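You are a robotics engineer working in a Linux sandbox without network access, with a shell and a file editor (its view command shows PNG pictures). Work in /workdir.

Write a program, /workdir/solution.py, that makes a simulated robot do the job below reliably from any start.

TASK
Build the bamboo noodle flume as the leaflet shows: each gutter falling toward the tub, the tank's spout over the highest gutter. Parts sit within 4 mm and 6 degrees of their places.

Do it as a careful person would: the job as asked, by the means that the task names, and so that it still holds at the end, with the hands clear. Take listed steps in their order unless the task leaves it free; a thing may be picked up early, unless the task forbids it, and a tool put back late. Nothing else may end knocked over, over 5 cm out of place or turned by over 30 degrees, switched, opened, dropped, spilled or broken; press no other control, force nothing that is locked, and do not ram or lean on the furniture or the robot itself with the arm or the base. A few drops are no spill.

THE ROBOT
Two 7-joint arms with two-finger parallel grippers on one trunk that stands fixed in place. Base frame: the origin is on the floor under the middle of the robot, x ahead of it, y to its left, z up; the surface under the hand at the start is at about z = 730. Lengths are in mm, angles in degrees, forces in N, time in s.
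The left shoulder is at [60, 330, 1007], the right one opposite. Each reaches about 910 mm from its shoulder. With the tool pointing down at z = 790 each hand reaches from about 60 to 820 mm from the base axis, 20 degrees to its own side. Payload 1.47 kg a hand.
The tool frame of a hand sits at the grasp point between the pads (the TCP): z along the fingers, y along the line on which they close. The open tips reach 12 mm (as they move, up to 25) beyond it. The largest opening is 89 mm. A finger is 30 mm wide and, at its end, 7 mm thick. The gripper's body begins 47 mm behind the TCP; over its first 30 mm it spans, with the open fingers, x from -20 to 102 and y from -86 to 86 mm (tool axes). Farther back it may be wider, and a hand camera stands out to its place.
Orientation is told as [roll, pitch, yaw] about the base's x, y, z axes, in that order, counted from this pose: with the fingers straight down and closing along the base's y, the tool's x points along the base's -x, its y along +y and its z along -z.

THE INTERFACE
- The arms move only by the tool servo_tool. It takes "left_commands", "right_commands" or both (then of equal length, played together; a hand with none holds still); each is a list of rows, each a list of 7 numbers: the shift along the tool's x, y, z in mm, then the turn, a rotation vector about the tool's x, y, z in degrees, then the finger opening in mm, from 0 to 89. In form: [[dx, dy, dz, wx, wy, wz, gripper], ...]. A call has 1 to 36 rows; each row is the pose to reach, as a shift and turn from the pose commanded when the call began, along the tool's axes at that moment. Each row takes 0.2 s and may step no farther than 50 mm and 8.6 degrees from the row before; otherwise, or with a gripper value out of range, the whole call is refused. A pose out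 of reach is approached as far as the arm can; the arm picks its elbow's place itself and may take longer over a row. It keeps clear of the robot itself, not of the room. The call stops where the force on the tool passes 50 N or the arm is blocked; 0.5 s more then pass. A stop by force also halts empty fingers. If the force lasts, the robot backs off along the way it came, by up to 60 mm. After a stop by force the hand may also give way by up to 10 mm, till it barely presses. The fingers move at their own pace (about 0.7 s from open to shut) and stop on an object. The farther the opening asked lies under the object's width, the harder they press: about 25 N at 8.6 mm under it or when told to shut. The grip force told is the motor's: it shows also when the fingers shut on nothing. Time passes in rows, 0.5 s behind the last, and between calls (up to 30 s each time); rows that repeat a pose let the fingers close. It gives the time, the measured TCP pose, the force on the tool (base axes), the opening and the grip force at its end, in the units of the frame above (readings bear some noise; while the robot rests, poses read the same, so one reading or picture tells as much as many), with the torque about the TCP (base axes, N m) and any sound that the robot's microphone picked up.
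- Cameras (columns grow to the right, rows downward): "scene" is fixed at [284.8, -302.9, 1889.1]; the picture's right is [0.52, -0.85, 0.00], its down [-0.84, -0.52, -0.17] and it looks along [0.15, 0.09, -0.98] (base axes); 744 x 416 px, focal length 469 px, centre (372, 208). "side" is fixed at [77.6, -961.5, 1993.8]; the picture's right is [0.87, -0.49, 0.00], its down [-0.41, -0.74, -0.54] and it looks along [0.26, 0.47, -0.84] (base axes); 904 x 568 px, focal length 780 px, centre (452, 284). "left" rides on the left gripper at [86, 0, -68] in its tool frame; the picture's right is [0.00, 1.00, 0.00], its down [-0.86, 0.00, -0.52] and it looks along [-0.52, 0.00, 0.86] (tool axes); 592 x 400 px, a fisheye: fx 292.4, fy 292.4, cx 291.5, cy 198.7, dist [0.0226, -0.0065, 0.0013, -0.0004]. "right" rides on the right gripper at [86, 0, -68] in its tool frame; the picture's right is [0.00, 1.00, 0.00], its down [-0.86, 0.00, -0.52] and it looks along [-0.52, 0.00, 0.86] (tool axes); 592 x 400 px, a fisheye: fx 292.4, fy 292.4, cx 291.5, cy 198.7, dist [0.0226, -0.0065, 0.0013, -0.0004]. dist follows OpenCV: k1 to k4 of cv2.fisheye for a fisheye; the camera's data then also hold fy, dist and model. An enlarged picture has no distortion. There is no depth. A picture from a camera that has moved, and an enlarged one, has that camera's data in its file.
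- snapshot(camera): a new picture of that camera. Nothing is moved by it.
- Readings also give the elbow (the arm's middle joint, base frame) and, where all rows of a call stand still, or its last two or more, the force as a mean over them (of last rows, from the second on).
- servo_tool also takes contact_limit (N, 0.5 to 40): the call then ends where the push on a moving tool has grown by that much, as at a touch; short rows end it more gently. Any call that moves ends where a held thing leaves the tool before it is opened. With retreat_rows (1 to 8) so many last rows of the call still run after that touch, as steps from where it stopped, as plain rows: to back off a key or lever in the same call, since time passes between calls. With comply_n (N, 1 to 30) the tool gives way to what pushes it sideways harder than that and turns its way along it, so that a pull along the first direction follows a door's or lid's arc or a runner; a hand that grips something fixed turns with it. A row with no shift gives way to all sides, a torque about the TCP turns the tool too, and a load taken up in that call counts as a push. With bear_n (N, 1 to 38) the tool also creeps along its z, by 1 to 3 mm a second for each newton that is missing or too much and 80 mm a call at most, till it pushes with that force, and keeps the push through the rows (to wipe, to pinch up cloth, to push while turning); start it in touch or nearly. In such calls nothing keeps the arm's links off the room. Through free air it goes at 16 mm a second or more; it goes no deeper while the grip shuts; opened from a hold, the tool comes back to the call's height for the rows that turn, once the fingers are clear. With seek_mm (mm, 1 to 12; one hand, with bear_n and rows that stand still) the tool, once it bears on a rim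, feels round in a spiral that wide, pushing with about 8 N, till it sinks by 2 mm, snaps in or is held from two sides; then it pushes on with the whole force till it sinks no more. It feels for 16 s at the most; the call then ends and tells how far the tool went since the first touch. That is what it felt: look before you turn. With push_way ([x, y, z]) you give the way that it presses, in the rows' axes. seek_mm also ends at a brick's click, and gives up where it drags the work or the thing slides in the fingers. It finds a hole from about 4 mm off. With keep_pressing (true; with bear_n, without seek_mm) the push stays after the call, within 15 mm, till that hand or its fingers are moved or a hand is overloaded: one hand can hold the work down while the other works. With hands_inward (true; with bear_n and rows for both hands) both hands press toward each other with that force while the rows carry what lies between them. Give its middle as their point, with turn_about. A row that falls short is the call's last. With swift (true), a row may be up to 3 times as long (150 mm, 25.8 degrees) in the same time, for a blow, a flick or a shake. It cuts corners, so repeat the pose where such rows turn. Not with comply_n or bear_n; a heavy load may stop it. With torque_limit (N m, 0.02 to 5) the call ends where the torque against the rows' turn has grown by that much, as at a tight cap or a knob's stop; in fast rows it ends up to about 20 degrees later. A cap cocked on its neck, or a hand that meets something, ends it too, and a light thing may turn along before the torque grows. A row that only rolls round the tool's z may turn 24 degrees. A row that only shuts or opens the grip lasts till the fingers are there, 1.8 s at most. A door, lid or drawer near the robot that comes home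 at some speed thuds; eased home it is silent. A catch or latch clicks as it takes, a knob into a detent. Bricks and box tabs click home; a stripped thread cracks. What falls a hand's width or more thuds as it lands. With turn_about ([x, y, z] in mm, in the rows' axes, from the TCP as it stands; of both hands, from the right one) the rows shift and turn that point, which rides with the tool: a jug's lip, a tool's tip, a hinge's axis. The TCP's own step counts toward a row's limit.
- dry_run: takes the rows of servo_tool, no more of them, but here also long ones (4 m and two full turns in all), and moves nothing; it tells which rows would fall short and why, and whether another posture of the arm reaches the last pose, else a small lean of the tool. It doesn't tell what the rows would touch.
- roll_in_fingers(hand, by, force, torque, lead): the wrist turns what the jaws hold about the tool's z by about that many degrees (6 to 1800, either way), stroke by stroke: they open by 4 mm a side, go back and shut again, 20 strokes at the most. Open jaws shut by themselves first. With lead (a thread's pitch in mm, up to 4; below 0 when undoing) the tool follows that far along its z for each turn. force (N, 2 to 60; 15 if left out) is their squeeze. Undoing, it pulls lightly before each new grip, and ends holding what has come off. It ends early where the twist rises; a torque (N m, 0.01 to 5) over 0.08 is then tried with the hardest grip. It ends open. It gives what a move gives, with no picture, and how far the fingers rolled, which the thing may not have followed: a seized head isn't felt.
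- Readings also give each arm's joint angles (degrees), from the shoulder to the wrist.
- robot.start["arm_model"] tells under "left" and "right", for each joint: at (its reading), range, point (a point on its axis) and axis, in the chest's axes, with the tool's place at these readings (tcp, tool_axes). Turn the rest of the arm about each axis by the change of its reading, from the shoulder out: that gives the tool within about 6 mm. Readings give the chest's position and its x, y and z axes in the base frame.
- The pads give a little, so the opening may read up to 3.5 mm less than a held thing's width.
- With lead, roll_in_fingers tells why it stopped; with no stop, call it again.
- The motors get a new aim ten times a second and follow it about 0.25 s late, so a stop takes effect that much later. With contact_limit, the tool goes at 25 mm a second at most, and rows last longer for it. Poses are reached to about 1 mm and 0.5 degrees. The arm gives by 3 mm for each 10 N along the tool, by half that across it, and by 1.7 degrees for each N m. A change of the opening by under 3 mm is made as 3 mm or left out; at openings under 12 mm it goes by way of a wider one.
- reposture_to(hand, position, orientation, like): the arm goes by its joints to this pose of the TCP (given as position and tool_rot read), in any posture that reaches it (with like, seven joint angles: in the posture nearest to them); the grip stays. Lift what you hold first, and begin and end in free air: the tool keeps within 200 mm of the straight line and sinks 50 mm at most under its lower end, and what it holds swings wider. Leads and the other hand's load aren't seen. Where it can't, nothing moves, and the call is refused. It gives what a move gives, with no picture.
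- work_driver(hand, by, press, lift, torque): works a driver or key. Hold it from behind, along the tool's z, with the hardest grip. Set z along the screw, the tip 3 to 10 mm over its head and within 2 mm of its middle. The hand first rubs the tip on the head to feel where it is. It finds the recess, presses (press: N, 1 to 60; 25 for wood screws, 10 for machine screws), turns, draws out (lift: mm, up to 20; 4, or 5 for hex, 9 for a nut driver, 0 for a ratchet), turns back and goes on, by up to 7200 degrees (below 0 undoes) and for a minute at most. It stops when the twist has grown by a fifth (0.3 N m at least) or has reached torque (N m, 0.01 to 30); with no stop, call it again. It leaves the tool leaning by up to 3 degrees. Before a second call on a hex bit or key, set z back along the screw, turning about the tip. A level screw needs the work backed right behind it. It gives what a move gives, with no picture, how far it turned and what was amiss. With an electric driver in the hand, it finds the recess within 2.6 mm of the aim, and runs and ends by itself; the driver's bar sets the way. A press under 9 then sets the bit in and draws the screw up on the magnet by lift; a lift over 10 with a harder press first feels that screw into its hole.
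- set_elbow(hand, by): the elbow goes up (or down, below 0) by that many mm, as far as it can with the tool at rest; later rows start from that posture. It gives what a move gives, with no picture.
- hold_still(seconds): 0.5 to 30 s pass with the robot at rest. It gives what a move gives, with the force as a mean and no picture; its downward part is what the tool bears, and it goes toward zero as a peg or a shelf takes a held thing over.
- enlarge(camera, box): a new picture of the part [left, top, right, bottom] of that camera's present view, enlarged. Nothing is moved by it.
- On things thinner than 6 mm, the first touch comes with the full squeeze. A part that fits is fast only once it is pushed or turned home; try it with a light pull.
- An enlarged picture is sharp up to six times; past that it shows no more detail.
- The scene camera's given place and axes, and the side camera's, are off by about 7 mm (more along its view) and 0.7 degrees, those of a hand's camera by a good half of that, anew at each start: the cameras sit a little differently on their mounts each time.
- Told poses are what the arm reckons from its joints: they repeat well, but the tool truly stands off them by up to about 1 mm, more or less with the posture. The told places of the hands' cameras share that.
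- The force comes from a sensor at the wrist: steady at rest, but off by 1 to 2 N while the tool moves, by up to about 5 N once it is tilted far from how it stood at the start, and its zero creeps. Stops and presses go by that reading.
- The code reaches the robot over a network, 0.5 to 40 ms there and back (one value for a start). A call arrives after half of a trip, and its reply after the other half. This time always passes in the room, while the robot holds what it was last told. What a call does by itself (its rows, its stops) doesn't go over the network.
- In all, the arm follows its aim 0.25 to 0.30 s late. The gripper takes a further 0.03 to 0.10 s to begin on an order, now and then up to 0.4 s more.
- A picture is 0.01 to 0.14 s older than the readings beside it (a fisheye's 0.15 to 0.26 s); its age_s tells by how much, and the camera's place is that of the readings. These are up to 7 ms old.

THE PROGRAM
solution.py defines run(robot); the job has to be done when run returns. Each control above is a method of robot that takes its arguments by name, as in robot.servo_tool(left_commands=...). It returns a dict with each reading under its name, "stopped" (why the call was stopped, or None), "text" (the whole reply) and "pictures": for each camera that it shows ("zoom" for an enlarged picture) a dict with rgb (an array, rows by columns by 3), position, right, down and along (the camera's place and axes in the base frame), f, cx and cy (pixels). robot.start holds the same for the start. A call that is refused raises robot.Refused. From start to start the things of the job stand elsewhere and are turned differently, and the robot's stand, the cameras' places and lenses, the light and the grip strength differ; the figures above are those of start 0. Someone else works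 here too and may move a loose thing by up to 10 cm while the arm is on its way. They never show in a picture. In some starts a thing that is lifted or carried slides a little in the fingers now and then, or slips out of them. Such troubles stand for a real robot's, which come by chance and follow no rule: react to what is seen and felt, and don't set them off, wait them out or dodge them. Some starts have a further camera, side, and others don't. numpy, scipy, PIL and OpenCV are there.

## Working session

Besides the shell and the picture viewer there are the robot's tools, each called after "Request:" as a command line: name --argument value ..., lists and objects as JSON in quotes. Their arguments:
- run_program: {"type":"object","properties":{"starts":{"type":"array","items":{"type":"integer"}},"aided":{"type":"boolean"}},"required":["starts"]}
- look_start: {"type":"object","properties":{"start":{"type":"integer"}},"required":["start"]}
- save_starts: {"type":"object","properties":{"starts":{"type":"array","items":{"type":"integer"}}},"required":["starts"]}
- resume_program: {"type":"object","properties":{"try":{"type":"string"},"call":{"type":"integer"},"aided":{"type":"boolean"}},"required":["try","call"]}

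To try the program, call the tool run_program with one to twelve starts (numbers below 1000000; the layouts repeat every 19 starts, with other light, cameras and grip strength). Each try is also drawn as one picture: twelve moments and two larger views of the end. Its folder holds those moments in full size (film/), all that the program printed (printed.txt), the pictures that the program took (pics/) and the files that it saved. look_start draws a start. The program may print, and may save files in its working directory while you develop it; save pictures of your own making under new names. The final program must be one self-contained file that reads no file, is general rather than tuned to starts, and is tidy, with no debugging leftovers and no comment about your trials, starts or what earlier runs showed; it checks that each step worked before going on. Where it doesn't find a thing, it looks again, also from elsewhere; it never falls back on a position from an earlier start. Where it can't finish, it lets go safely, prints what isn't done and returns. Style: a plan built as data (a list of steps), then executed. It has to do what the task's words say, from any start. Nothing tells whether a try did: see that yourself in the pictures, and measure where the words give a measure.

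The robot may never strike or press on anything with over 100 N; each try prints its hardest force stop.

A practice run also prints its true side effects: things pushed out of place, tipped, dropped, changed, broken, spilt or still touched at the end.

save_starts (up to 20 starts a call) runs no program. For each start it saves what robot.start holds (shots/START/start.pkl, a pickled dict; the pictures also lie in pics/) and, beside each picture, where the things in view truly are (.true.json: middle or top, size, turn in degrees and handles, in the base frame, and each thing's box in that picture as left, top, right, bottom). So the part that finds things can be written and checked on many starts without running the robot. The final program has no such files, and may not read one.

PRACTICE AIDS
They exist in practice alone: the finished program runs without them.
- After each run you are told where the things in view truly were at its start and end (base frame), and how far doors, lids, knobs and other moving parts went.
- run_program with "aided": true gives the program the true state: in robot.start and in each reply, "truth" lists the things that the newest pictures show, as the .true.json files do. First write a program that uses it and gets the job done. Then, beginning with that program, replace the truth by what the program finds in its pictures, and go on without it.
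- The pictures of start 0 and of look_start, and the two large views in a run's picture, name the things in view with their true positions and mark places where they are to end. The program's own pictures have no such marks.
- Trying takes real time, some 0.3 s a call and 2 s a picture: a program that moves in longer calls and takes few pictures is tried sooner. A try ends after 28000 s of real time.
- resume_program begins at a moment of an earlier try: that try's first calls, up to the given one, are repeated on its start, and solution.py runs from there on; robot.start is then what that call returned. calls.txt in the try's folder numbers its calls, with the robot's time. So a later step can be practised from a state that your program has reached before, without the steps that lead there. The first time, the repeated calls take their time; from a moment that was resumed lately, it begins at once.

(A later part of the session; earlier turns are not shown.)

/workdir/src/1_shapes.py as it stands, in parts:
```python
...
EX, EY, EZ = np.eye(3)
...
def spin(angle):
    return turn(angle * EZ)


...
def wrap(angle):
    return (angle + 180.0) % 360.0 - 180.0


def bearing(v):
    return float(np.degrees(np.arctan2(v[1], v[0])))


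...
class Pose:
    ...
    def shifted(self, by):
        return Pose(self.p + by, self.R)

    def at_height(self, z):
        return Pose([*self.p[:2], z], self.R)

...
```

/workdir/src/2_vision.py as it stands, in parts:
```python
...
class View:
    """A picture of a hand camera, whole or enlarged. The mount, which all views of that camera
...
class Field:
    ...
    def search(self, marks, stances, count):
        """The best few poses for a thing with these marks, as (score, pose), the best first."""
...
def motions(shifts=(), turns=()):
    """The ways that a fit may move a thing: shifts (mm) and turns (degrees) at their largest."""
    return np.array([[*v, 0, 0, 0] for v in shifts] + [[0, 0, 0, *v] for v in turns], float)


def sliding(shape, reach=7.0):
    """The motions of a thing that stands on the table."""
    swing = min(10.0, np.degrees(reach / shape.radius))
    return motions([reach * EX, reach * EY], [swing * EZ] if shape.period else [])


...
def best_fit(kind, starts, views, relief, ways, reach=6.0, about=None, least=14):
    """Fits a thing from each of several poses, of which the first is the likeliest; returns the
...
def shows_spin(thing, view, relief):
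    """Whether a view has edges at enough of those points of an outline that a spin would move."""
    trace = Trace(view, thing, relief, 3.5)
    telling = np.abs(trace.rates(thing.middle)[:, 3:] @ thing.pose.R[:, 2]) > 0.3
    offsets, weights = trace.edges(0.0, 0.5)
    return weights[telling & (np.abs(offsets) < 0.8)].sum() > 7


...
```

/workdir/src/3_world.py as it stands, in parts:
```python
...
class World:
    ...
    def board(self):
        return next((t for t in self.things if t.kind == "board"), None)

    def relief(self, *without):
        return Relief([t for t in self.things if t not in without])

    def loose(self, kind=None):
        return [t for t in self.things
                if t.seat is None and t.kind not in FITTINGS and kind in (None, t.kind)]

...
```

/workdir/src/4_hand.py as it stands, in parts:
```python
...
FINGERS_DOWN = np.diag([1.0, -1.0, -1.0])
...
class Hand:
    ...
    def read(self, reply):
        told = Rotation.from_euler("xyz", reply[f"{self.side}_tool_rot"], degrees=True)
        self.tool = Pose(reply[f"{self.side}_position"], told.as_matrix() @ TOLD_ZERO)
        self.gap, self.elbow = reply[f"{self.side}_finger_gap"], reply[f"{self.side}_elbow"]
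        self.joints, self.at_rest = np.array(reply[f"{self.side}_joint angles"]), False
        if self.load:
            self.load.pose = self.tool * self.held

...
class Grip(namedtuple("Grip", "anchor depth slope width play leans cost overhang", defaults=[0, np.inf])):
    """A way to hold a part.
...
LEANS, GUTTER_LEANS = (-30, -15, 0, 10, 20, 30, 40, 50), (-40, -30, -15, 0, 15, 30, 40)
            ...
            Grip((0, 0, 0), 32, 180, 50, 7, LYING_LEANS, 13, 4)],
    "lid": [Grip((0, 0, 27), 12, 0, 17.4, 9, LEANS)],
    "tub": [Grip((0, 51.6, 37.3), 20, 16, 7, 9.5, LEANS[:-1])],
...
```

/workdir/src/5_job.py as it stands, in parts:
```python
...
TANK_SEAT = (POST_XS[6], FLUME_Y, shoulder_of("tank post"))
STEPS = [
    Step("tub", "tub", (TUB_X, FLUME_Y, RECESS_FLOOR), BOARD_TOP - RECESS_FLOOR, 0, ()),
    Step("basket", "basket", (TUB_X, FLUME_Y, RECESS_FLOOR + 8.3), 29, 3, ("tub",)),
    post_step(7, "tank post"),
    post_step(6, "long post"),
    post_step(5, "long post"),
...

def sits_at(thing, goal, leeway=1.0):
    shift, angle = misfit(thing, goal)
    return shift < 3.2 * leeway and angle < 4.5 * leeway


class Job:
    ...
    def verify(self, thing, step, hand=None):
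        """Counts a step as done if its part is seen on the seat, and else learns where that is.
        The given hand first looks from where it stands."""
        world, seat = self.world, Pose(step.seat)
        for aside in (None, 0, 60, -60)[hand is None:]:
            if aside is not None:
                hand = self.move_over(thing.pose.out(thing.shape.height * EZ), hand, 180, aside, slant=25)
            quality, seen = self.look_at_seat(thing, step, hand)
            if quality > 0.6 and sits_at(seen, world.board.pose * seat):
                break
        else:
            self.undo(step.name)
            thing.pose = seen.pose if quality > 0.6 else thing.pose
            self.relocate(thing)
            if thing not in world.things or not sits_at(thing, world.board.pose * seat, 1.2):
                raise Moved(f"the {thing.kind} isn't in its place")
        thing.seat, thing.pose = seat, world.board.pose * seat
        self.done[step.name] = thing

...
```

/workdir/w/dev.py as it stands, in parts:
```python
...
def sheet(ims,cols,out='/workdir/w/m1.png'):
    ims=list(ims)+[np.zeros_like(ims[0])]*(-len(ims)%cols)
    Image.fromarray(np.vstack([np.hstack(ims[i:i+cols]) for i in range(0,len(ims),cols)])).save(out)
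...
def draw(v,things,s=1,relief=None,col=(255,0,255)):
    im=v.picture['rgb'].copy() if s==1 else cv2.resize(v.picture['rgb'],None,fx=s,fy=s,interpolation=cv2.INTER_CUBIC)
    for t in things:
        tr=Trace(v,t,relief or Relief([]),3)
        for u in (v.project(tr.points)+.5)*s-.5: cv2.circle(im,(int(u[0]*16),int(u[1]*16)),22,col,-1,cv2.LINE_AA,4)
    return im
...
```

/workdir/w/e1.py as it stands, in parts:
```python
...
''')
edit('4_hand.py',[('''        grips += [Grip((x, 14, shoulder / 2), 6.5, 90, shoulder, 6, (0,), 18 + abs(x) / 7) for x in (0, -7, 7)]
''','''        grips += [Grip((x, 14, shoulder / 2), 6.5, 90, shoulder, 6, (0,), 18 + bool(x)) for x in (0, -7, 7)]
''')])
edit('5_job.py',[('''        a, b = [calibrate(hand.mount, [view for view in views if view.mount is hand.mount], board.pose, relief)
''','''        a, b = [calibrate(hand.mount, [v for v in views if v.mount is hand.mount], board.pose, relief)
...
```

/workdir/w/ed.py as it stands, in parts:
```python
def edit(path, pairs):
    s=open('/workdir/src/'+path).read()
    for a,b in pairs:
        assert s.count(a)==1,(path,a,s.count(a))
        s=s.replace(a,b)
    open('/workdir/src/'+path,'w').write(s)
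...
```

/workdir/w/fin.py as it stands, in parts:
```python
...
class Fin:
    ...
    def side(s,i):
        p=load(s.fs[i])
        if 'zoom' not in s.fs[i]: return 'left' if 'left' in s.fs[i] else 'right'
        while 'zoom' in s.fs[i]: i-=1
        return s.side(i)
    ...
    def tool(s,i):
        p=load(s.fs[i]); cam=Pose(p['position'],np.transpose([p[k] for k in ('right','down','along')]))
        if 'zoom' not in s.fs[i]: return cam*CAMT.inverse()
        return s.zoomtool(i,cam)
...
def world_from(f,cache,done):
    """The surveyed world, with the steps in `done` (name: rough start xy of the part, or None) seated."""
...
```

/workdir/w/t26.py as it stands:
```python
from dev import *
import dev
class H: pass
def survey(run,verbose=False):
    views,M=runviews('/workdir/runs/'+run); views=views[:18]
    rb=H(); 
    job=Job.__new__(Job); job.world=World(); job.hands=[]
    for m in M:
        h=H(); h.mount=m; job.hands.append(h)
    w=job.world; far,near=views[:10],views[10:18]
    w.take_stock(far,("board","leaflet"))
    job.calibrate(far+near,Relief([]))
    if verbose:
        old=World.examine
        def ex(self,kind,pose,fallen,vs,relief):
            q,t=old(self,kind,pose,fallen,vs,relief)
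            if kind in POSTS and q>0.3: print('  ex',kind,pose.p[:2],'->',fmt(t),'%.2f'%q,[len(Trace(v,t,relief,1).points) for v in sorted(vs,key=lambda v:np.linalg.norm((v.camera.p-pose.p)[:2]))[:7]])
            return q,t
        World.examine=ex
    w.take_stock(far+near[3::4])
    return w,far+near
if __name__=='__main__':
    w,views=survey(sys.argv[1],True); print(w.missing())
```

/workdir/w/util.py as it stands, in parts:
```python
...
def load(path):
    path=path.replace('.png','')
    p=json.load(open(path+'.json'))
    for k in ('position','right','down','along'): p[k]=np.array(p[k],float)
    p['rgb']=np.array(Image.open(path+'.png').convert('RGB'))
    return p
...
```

View /workdir/w/m1.png

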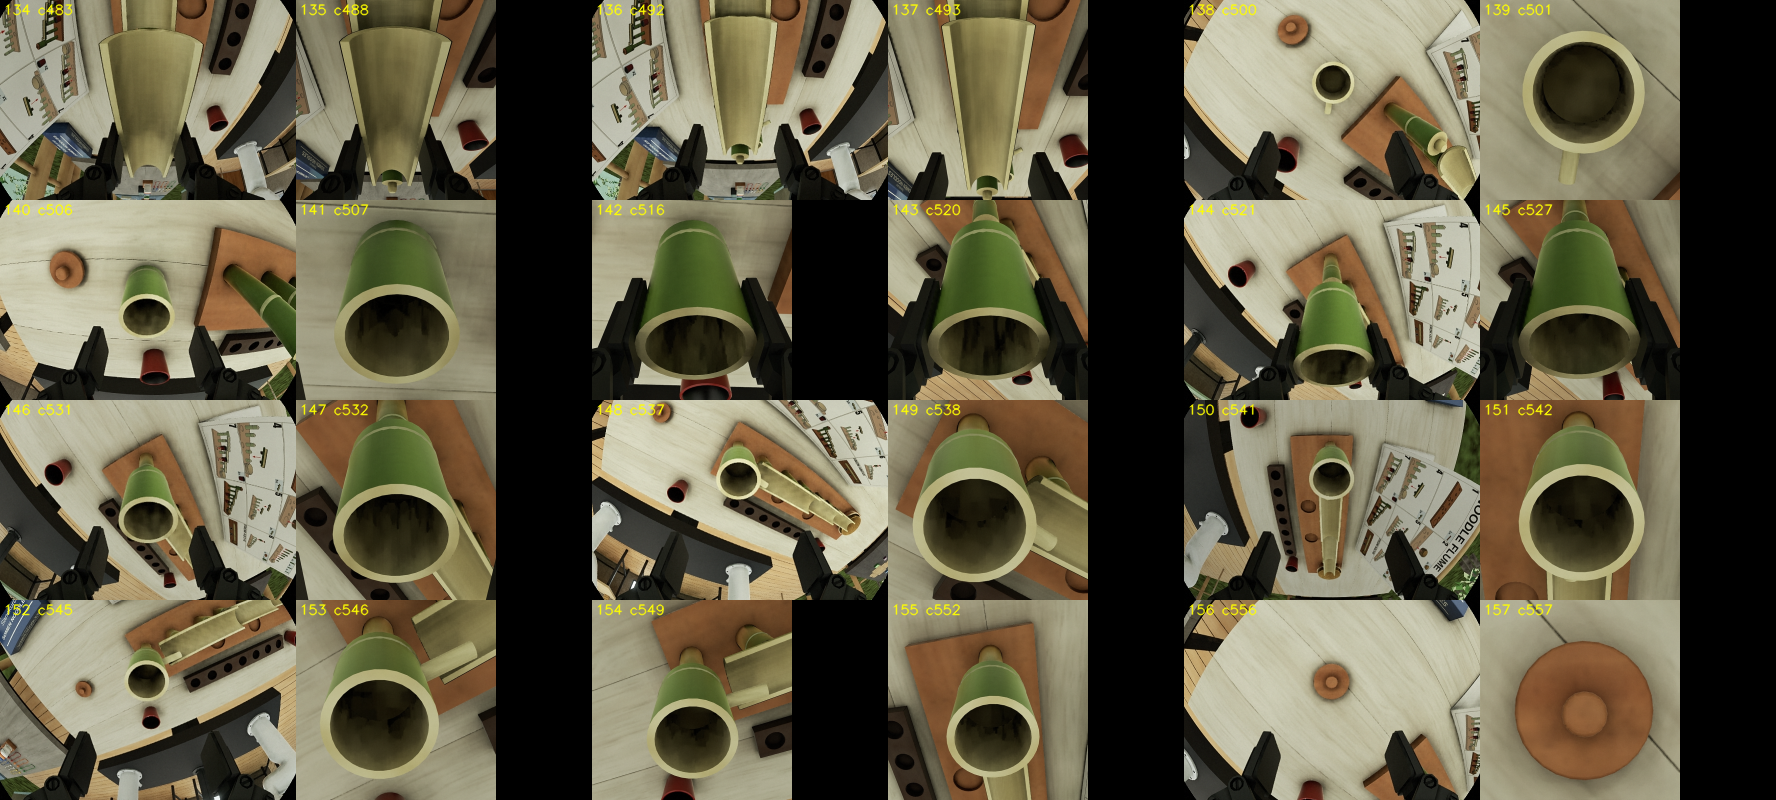

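```bash
cd /workdir/w && cat > t_t105.py <<'E'
from fin import *
f=Fin('034_start105'); w=world_from(f,'/workdir/w/c105.pkl',[s.name for s in STEPS[:12]])
print(f.M,'board',w.board.pose.p,bearing(w.board.pose.R[:,0])); t=w.loose('tank')[0]; print('survey',t.pose.p,bearing(t.pose.R[:,0]))
def V(i,gap,wi=None):
    return View(load(f.fs[i]),f.tool(wi if wi else i-1),gap,f.M[f.side(i)])
for i,g in ((139,89),(141,70)):
    v=V(i,g)
    ways=np.vstack([sliding(t.shape,5),motions([2*EZ])])
    q,seen=best_fit('tank',[t.pose],[v],w.relief(t),ways,7); t.pose=seen.pose
    print(i,f.side(i),round(q,2),t.pose.p,bearing(t.pose.R[:,0]),'tool',f.tool(i-1).p,bearing(f.tool(i-1).R[:,0]),shows_spin(t,v,w.relief(t)))
print('grasp: tank yaw - tool yaw', wrap(bearing(t.pose.R[:,0])-bearing(f.tool(140).R[:,0])), 'true', wrap(-147-bearing(f.tool(140).R[:,0])))
for i in (144,146): print(i,f.tool(i).p,bearing(f.tool(i).R[:,0]), 'implied held', wrap(bearing(w.board.pose.R[:,0])-bearing(f.tool(i).R[:,0])), Rotation.from_matrix(f.tool(i).R@FINGERS_DOWN).as_euler('ZXY',degrees=True))
print(140,Rotation.from_matrix(f.tool(140).R@FINGERS_DOWN).as_euler('ZXY',degrees=True))
E
python3 t_t105.py; cd ..; grep -h "truly, at the end" -r runs/*/printed.txt | head -1; ls runs | tail -50 | head -5; sed -n 505,535p runs/034_start105/calls.txt
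```

```text
{'left': array([-0.16, -1.29, -2.14, -0.04, -0.21,  0.28]), 'right': array([-2.26, -2.95,  4.3 ,  0.08, -0.  ,  0.02])} board [ 529.18 -311.59  730.  ] -89.4001676856125
survey [517.16  80.55 730.  ] -146.61530117920998
139 right 1.0 [516.34  78.22 730.39] -146.7791340577982 tool [482.11  49.84 907.87] 42.02218245494444 True
141 right 0.99 [515.82  78.22 730.29] -146.77918960155364 tool [516.94  76.97 856.6 ] 3.2731426768469256 False
grasp: tank yaw - tool yaw -150.05233227840057 true -150.27314267684693
144 [546.94 -36.74 999.18] 60.21437393561336 implied held -149.61454162122587 [60.22 -0.46 -0.15]
146 [ 547.87  -38.08 1004.25] 60.70342694669494 implied held -150.10359463230745 [60.7  -0.44 -0.17]
140 [ 3.27 -0.02  0.  ]
023_start83
023_start84
023_start85
023_start88
024_start86
505 660.0 s hold_still
506 660.0 s snapshot
507 660.1 s enlarge
508 661.1 s servo_tool
509 661.9 s servo_tool
510 662.6 s servo_tool
511 663.3 s servo_tool
512 665.9 s servo_tool
513 667.6 s servo_tool
514 669.1 s servo_tool
515 670.1 s hold_still
516 670.1 s enlarge
517 671.2 s servo_tool
518 674.1 s servo_tool
519 675.1 s hold_still
520 675.1 s enlarge
521 675.2 s snapshot
522 676.9 s servo_tool
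523 677.7 s servo_tool
524 678.4 s servo_tool
525 681.4 s servo_tool
526 682.4 s hold_still
527 682.4 s enlarge
528 683.9 s servo_tool
529 685.6 s servo_tool
530 686.6 s hold_still
531 686.6 s snapshot
532 686.6 s enlarge
533 688.2 s servo_tool
534 689.9 s servo_tool
535 691.3 s servo_tool
```

```bash
cd /workdir/w && cat >> t_t105.py <<'E'
goal=w.board.pose*Pose(TANK_SEAT)
t.pose=goal
ims=[]
for i,g,wi in ((143,54,144),(145,54,None),(147,70,146),(149,89,148),(153,89,152),(154,89,None)):
    tool=f.tool(wi) if wi else f.tool(i)
    if i==145: tool=f.tool(144).at_height(f.tool(144).p[2]-43)
    v=View(load(f.fs[i]),tool,g,f.M['right'])
    starts=[goal.shifted(dz*EZ)*Pose(R=spin(a)) for a in range(-12,13,3) for dz in ((0,) if i>143 else (43,))]
    ways=motions(3.5*np.eye(3),[2*EX,2*EY,4*EZ])
    q,seen=best_fit('tank',starts,[v],w.relief(t),ways)
    print(i,round(q,2),seen.pose.p,round(bearing(seen.pose.R[:,0]),1),round(seen.tilt,1),shows_spin(seen,v,w.relief(t)))
    im=draw(v,[seen],1); ims.append(cv2.resize(im,(500,500)))
sheet(ims,3)
E
python3 t_t105.py | tail -6
```

```text
143 0.99 [547.74 -36.82 929.86] -101.4 0.1 False
145 0.97 [548.84 -37.67 886.64] -101.4 0.3 False
147 0.99 [548.84 -37.42 886.36] -101.4 0.1 False
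149 1.0 [548.67 -37.49 886.54] -94.7 0.0 True
153 1.0 [548.48 -37.31 886.  ] -94.7 0.2 True
154 0.97 [548.44 -37.51 886.28] -94.5 0.1 True
```

View /workdir/w/m1.png

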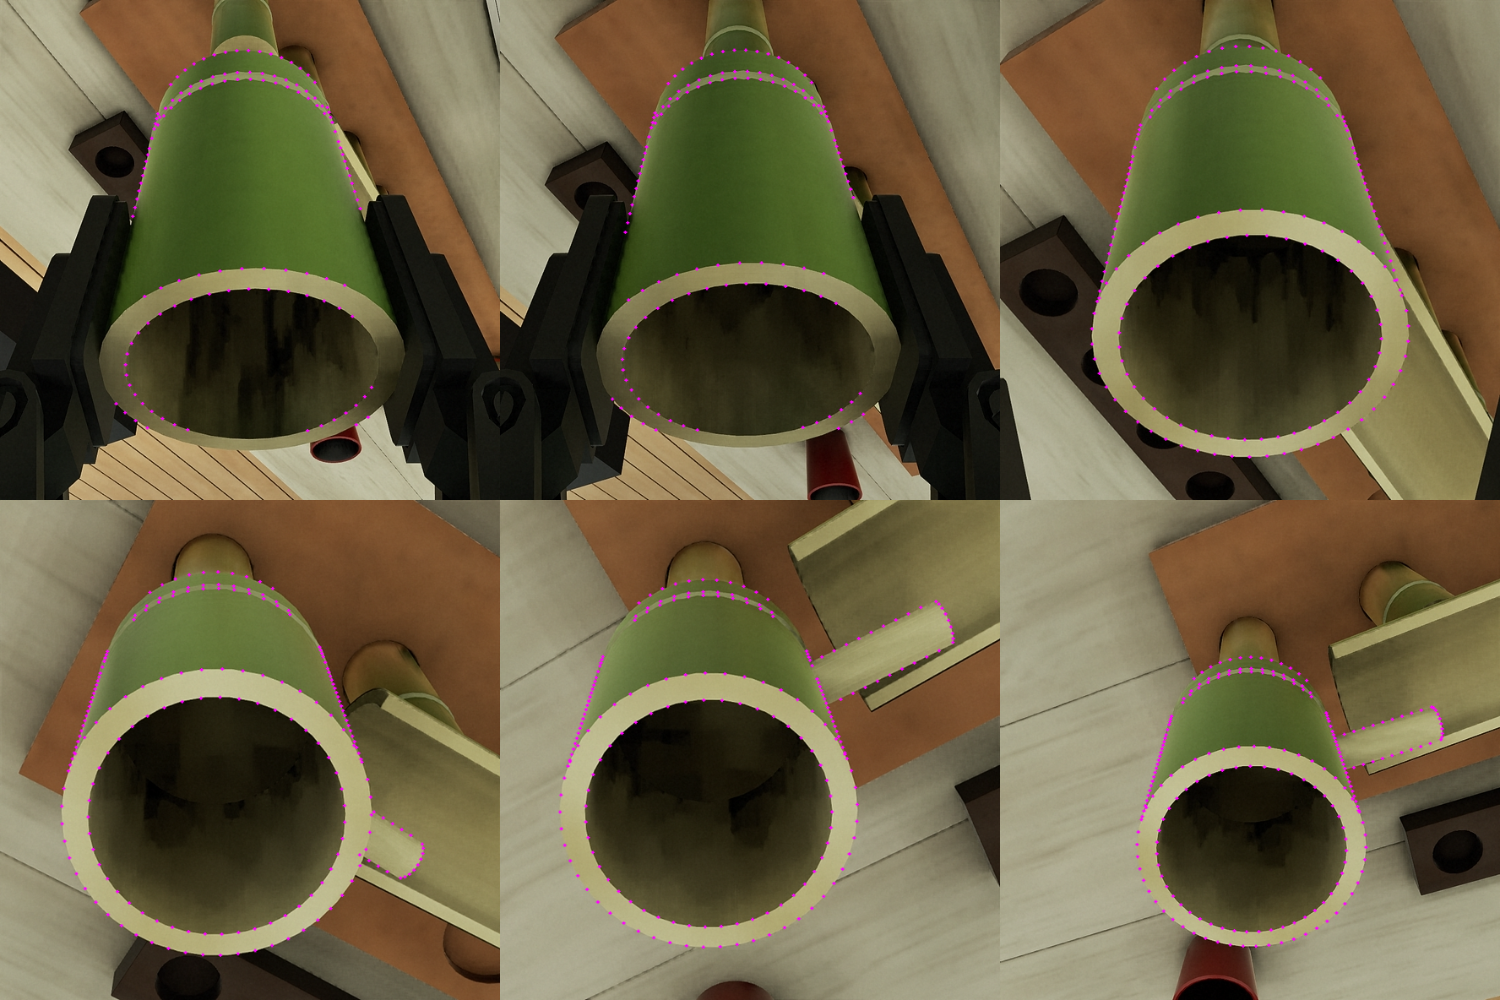

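```bash
cd /workdir && ls runs | cut -d_ -f1 | uniq -c | tr '\n' ' '; echo; ls runs/*/log.txt | wc -l; f=$(ls runs/028*/log.txt | head -1); grep -n -i "tank " $f | grep -v "tank post" | tail -30
```

```text
      1 002       1 003       1 004       1 005       1 006       2 007       1 008       8 009       4 010       2 011       6 012       6 013       6 014       7 015       6 016       6 017       1 018       1 019      12 020       2 021       6 022       6 023       6 024       2 025       6 026       6 027       4 028       3 029       2 030       2 031       6 032       3 033       6 034 
102
12:  64 found <tank [583.3 199.8 730.0] y-11.9 t0>
487: 887 confirm <tank [583.4 199.7 729.9] y-11.7 t0> 0.98 [0.1 -0.1 -0.1]
488: 887 plan tank left 0.41 True (583,200,799 h-12 l-0 r0) (561,25,955 h-90 l-0 r0) tank
490: 893 confirm <tank [582.9 199.4 730.1] y-11.7 t0> 0.97 [-0.5 -0.3 0.3]
493: 900 load tank 0.97 foot [0.3 0.2 0.0] rot [0.1 -0.0 0.1] 54.00
495: 904 load tank 0.97 foot [-0.5 0.4 -0.1] rot [-0.0 -0.0 -0.1] 54.00
498: 910 lowered tank 0.81 [0.8 0.7] (0, 0)
500: 912 load tank 0.98 foot [-0.1 0.1 -0.2] rot [0.0 -0.0 0.0] 54.00
503: 917 verify tank 0.98 [-0.9 0.3 0.6] [0.0 -0.0 -0.1]
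```

```bash
cd /workdir/w && cat > t_tk.py <<'E'
import re,glob,numpy as np
rows=[]
for f in sorted(glob.glob('/workdir/runs/0[12]*/log.txt')+glob.glob('/workdir/runs/032*/log.txt')):
    L=open(f).read().split('\n'); conf=None; plan=None; rots=[]
    for l in L:
        m=re.search(r'confirm <tank \[[^\]]*\] y([-\d.]+) t(\d+)',l)
        if m: conf=float(m[1]),int(m[2])
        m=re.search(r'plan tank (\w+) [\d.]+ (True|False) \([^h]*h([-\d]+) l([-\d]+) r([-\d]+)\) \([^h]*h([-\d]+) l([-\d]+)',l)
        if m and conf: plan=(m[1],m[2],(int(m[3])-conf[0]+180)%360-180,int(m[4]),conf[1]); rots=[]
        m=re.search(r'load tank [\d.]+ foot \[[^\]]*\] rot \[([^\]]*)\]',l)
        if m: rots.append(float(m[1].split()[2]))
        m=re.search(r'verify tank ([\d.]+) \[[^\]]*\] \[([^\]]*)\]',l)
        if m and plan and plan[1]=='True' and float(m[1])>0.6:
            rows.append((round(plan[2]),plan[3],f.split('/')[3],plan[0],rots,float(m[2].split()[2]))); plan=None
for r in sorted(rows): print(r)
E
python3 t_tk.py
```

```text
(-112, 60, '017_start57', 'left', [0.5, -0.2, -0.0], -0.0)
(-90, 60, '015_start37', 'left', [-0.0, -3.6, 0.1, -0.1], 0.3)
(-75, -30, '020_start64', 'left', [0.3, 0.0, -0.2], 0.2)
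(-75, 0, '012_start12', 'right', [-0.9, 0.1, -1.5], -0.4)
(-60, -15, '013_start4', 'left', [-0.9, 0.0, 0.0], -0.7)
(-60, -15, '022_start80', 'left', [-0.1, -0.1, -0.1], -11.9)
(-60, -15, '028_start99', 'left', [0.2, -0.0, -0.1], 2.8)
(-33, 38, '015_start30', 'right', [0.1, 0.1, -0.1], -0.1)
(-30, 0, '026_start93', 'left', [0.0, 0.0, -0.1], 0.1)
(-15, 0, '010_start0', 'left', [], 0.5)
(-15, 0, '013_start8', 'left', [-0.2, 0.0, -0.0], -0.3)
(-15, 0, '015_start33', 'left', [-0.2, 0.1, -0.1, -0.1, -0.0, 0.0], 0.0)
(-15, 0, '017_start52', 'left', [0.0, -0.0, -0.0], 0.1)
(-15, 0, '020_start65', 'left', [0.2, 0.2, -0.0], -0.1)
(-15, 0, '020_start71', 'left', [-0.1, 0.0, 0.1], -0.1)
(-15, 0, '022_start76', 'left', [-0.0, -0.1, -0.0], -7.0)
(-15, 0, '025_start90', 'left', [0.0, 0.0, -0.1], -0.2)
(-15, 0, '026_start95', 'left', [0.1, 0.1, -0.1], -0.1)
(-15, 0, '028_start103', 'left', [-0.1, 0.1, -0.0], -0.1)
(-15, 0, '032_start84', 'left', [-0.1, 0.2, -0.1], 0.4)
(-15, 10, '014_start11', 'left', [0.0, -0.1, -0.0], -0.1)
(-15, 10, '016_start49', 'left', [-0.1, 0.1, -0.0], 0.3)
(0, 0, '015_start30', 'left', [0.1, -0.1, -0.0], -0.1)
(0, 0, '020_start62', 'left', [0.1, 0.0, -0.0], -0.1)
(0, 0, '028_start100', 'left', [0.1, -0.1, 0.0], -0.1)
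(0, 10, '032_start81', 'left', [0.2, -0.1, 0.0], -0.2)
(15, 0, '012_start0', 'left', [0.2, -0.0, 0.0], -0.2)
(15, 20, '014_start16', 'left', [-0.1, -0.2, 0.0], -0.2)
(30, 30, '022_start78', 'left', [-0.1, -0.0, 0.3], 9.8)
(45, 0, '013_start5', 'left', [0.7, -0.0, 0.1], 0.5)
(45, 10, '010_start3', 'left', [], 3.4)
(60, 0, '010_start9', 'left', [], 6.1)
(60, 0, '012_start9', 'left', [0.6, 0.0, 0.0], 0.2)
(60, 0, '015_start35', 'left', [-0.2, 0.0, 0.1], -0.2)
(60, 0, '015_start36', 'left', [-0.1, -0.0, 1.2], -0.0)
(60, 0, '015_start36', 'left', [-0.0, 0.0, 0.4, -0.0, -0.1, 0.2], -0.1)
(60, 0, '016_start54', 'left', [-0.1, -0.1, -0.0], -0.5)
(60, 0, '020_start73', 'left', [-0.2, 0.1, -0.0], 4.0)
(60, 0, '022_start75', 'left', [0.1, -0.1, 2.4], 0.0)
(60, 0, '022_start76', 'left', [-0.2, 0.1, 1.0], -0.2)
(60, 0, '025_start92', 'left', [-0.1, -0.1, 0.1], -0.2)
(60, 0, '032_start93', 'left', [-0.2, -0.1, 0.6], 0.0)
(60, 10, '022_start78', 'left', [0.0, -0.2, 0.1], -0.5)
(60, 30, '010_start2', 'left', [], 3.3)
(60, 30, '012_start2', 'left', [0.3, 0.0, -0.0], 0.2)
(60, 30, '017_start59', 'left', [0.4, -0.0, -0.1], 0.5)
(60, 30, '026_start97', 'left', [0.3, -0.0, -0.0], 0.0)
(75, 0, '015_start37', 'left', [-0.0, -0.2, 0.1, -0.4, 0.3, 0.4], -0.0)
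(75, 0, '021_start74', 'left', [-0.1, -0.1, 0.2], -2.0)
(75, 10, '013_start1', 'left', [0.7, 0.1, 0.0], 0.1)
(75, 10, '017_start58', 'left', [-0.2, 0.0, 0.0], -0.3)
(75, 10, '022_start77', 'left', [-0.0, 0.1, 0.0], -29.9)
(75, 10, '022_start77', 'left', [0.0, 0.1, 0.0], 0.2)
(75, 10, '032_start96', 'left', [-0.0, 0.1, 0.1], -0.2)
(75, 20, '014_start13', 'left', [-0.1, 0.1, -0.1], -0.0)
(75, 20, '022_start80', 'left', [0.1, 0.1, -0.1], 0.1)
(75, 20, '026_start96', 'left', [0.3, 0.1, -0.1], -0.0)
(85, -30, '016_start56', 'right', [-0.2, -0.1, 0.1], -4.3)
(87, -38, '028_start102', 'right', [0.7, 0.5, 1.3], -1.9)
(90, 10, '013_start6', 'left', [-0.0, -0.1, 0.0], -0.1)
(90, 20, '015_start32', 'left', [-0.0, 0.1, 0.1], -0.0)
(90, 20, '016_start51', 'left', [0.3, 0.0, 0.0], 0.1)
(90, 20, '032_start89', 'left', [0.3, -0.1, 0.0], 0.1)
(120, 0, '014_start10', 'right', [0.0, -0.0, 0.0], -0.2)
(120, 0, '022_start79', 'right', [0.0, 0.0, 0.0], 0.1)
(120, 10, '012_start3', 'right', [-0.6, -0.0, -0.1], -0.5)
(120, 10, '017_start60', 'right', [0.2, 0.0, -0.1], 0.1)
(120, 10, '022_start79', 'right', [-0.7, 0.3, -0.3], -13.0)
(120, 10, '026_start98', 'right', [-0.4, 0.1, -0.2], -0.6)
(135, 0, '015_start29', 'right', [-0.0, 0.0, 0.0], 0.5)
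(135, 40, '012_start15', 'left', [0.4, 0.3, 0.1], 0.4)
(135, 40, '020_start72', 'left', [0.5, -0.0, -0.1], 0.1)
(150, 0, '015_start37', 'left', [0.0, -0.0, 0.0], 0.0)
(150, 0, '016_start48', 'right', [0.0, 0.0, -0.0], 0.0)
(150, 0, '020_start67', 'right', [-0.0, -0.0, 0.0], 0.0)
(150, 0, '021_start75', 'left', [0.0, -0.0, 0.0], 0.0)
(150, 0, '022_start75', 'left', [-0.0, 0.0, -0.0], 6.8)
(150, 0, '026_start94', 'left', [0.0, 0.0, 0.0], -0.1)
(180, 0, '032_start86', 'right', [0.0, -0.0, 0.0], 0.3)
```

```bash
cd /workdir && cp solution.py w/final_v3.py && cat > solution.py <<'E'
def run(robot):
    s = robot.start
    print(s["text"][:900])
    r = robot.servo_tool(left_commands=[[0, 0, 0, 0, 0, 0, 0]] * 2)
    print(r["stopped"])
    print(r["text"][:900])
E
```

```text
(no output)
```

Request:
resume_program --try "034_start106" --call 587 --aided false

```text
start 106: the program ran to its end; ended at 784 s after 1 calls; force stops 1, the hardest at 50 N; side effects: flume lid is still touched; picture: runs/035_start106/film.png
truly, at the start (base frame, mm): flume board middle [537.0, -200.0, 740.0], turned -90.0 degrees; tank post middle [410.0, 35.0, 817.0], turned -91.0 degrees; long post middle [407.0, -245.0, 801.0], turned -91.0 degrees; long post middle [409.0, -77.0, 801.0], turned -91.0 degrees; medium post middle [406.0, -301.0, 785.0], turned -91.0 degrees; medium post middle [269.0, -227.0, 778.0], turned -22.0 degrees; short post middle [713.0, 23.0, 762.0], turned -177.0 degrees; short post middle [407.0, -189.0, 769.0], turned -91.0 degrees; bamboo gutter middle [311.0, 4.0, 752.0], turned -76.0 degrees; bamboo gutter middle [340.0, -219.0, 752.0], turned -91.0 degrees; bamboo gutter middle [305.0, -439.0, 752.0], turned 84.0 degrees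; bamboo tank middle [718.0, 153.0, 770.0], turned 29.0 degrees; tank lid middle [419.0, 220.0, 743.0], turned 54.0 degrees; noodle tub middle [725.0, -572.0, 749.0], turned -137.0 degrees; straining basket middle [387.0, -609.0, 752.0], turned -105.0 degrees; dipping cup middle [547.0, 173.0, 758.0], turned -28.0 degrees
truly, at the end (base frame, mm): flume board middle [537.0, -200.0, 740.0], turned -90.0 degrees; tank post middle [560.0, 75.0, 817.0], turned -81.0 degrees; long post middle [560.0, -79.0, 801.0], turned -71.0 degrees; long post middle [560.0, 2.0, 801.0], turned -101.0 degrees; medium post middle [560.0, -139.0, 785.0], turned 39.0 degrees; medium post middle [560.0, -219.0, 785.0], turned -42.0 degrees; short post middle [560.0, -279.0, 769.0], turned -97.0 degrees; short post middle [560.0, -359.0, 769.0], turned 169.0 degrees; bamboo gutter middle [560.0, -318.0, 812.0], turned -90.0 degrees; bamboo gutter middle [560.0, -38.0, 876.0], turned -90.0 degrees; bamboo gutter middle [560.0, -179.0, 844.0], turned -90.0 degrees; bamboo tank middle [560.0, 60.0, 926.0], turned -90.0 degrees; tank lid middle [421.0, 220.0, 743.0], turned 54.0 degrees; noodle tub middle [560.0, -439.0, 762.0], turned -107.0 degrees; straining basket middle [561.0, -439.0, 772.0], turned -77.0 degrees; dipping cup middle [547.0, 173.0, 758.0], turned -28.0 degrees
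clock: 783.7
left_position: [417.1, 220.8, 768.1]
left_tool_rot: [-0.1, -0.3, 160.0]
left_contact_force: [0.1, 0.3, -0.3]
left_ft_torque: [-0.04, 0.02, 0.01]
left_finger_gap: 35.6
left_grip_force: 0.1
left_joint angles: [-30.0, 8.9, 44.9, 148.5, -14.6, 26.2, 7.7]
left_elbow: [150.0, 339.1, 1291.0]
right_position: [240.2, -639.6, 1080.2]
right_tool_rot: [-0.1, 9.8, 120.1]
right_contact_force: [0.2, 0.0, -0.1]
right_ft_torque: [0.01, 0.04, -0.02]
right_finger_gap: 59.9
right_grip_force: 0.1
right_joint angles: [-22.3, -36.8, -27.1, 129.4, -18.7, 75.1, 17.3]
right_elbow: [-77.1, -300.1, 1269.9]
left joints allow a turn about the tool's z of: [220.0, -170.0]
chest position: [0.1, -0.1, 1007.0]
chest axes: [[1.0, 0.0, 0.0], [0.0, 1.0, 0.0], [0.0, 0.0, 1.0]]
stopped in row 1 (left hand): the force on the tool passed its limit at 50 N (the readings are from after the stop); the commanded pose is now the measured one
clock: 784.5
left_position: [417.1, 220.8, 768.2]
left_tool_rot: [-0.1, -0.4, 160.0]
left_contact_force: [0.3, 0.4, -0.5]
left_mean force: [-2.69, 0.69, 6.08]
left_ft_torque: [-0.08, 0.05, 0.0]
left_finger_gap: 26.3
left_grip_force: 0.1
left_joint angles: [-30.0, 8.9, 44.9, 148.4, -14.5, 26.3, 7.7]
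left_elbow: [150.0, 339.1, 1291.0]
right_position: [240.0, -639.6, 1080.2]
right_tool_rot: [-0.1, 9.8, 120.1]
right_contact_force: [-0.1, 0.0, -0.1]
right_mean force: [0.07, -0.05, -0.07]
right_ft_torque: [0.0, 0.0, -0.02]
right_finger_gap: 59.9
right_grip_force: 0.1
right_joint angles: [-22.3, -36.8, -27.1, 129.4, -18.7, 75.1, 17.3]
right_elbow: [-77.1, -300.1, 1269.9]
left joints allow a turn about the tool's z of: [220.0, -170.0]
chest position: [-0.0, -0.2, 1007.0]
chest axes: [[1.0, 0.0, 0.0001], [0.0, 1.0, 0.0001], [-0.0001, -0.0001, 1.0]]
stops so far: 1, the hardest at 50 N
stopped in
```

```bash
cd /workdir/w && python3 - <<'E'
from ed import edit
edit('4_hand.py',[('Grip((0, 0, 27), 12, 0, 17.4, 9, LEANS)','Grip((0, 0, 27), 11, 0, 17.4, 9, LEANS)')]) if '17.4, 9' in open('/workdir/src/4_hand.py').read() else edit('5_job.py',[('Grip((0, 0, 27), 12, 0, 17.4, 9, LEANS)','Grip((0, 0, 27), 11, 0, 17.4, 9, LEANS)')])
edit('5_job.py',[('def sits_at(thing, goal, leeway=1.0):','def sits_at(thing, goal, within=3.2):'),
('return shift < 3.2 * leeway and angle < 4.5 * leeway','return shift < within and angle < 4.5'),
('world.board.pose * seat, 1.2)','world.board.pose * seat, 3.8)')])
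E
cd .. && python3 w/build.py final && python3 w/names.py && diff w/final_v3.py solution.py; grep -n "sits_at" solution.py
```

```text
2068 lines
undefined []
unused ['run']
long []
1410c1410
<     "lid": [Grip((0, 0, 27), 12, 0, 17.4, 9, LEANS)],
---
>     "lid": [Grip((0, 0, 27), 11, 0, 17.4, 9, LEANS)],
1559c1559
< def sits_at(thing, goal, leeway=1.0):
---
> def sits_at(thing, goal, within=3.2):
1561c1561
<     return shift < 3.2 * leeway and angle < 4.5 * leeway
---
>     return shift < within and angle < 4.5
1795c1795
<             if thing not in world.things or not sits_at(thing, world.board.pose * seat, 1.2):
---
>             if thing not in world.things or not sits_at(thing, world.board.pose * seat, 3.8):
1559:def sits_at(thing, goal, within=3.2):
1662:            if len(earlier) > 2 or any(sits_at(thing, pose) for pose in earlier):
1789:            if quality > 0.6 and sits_at(seen, world.board.pose * seat):
1795:            if thing not in world.things or not sits_at(thing, world.board.pose * seat, 3.8):
1988:            if sits_at(thing, self.world.board.pose * Pose(step.seat)):
```

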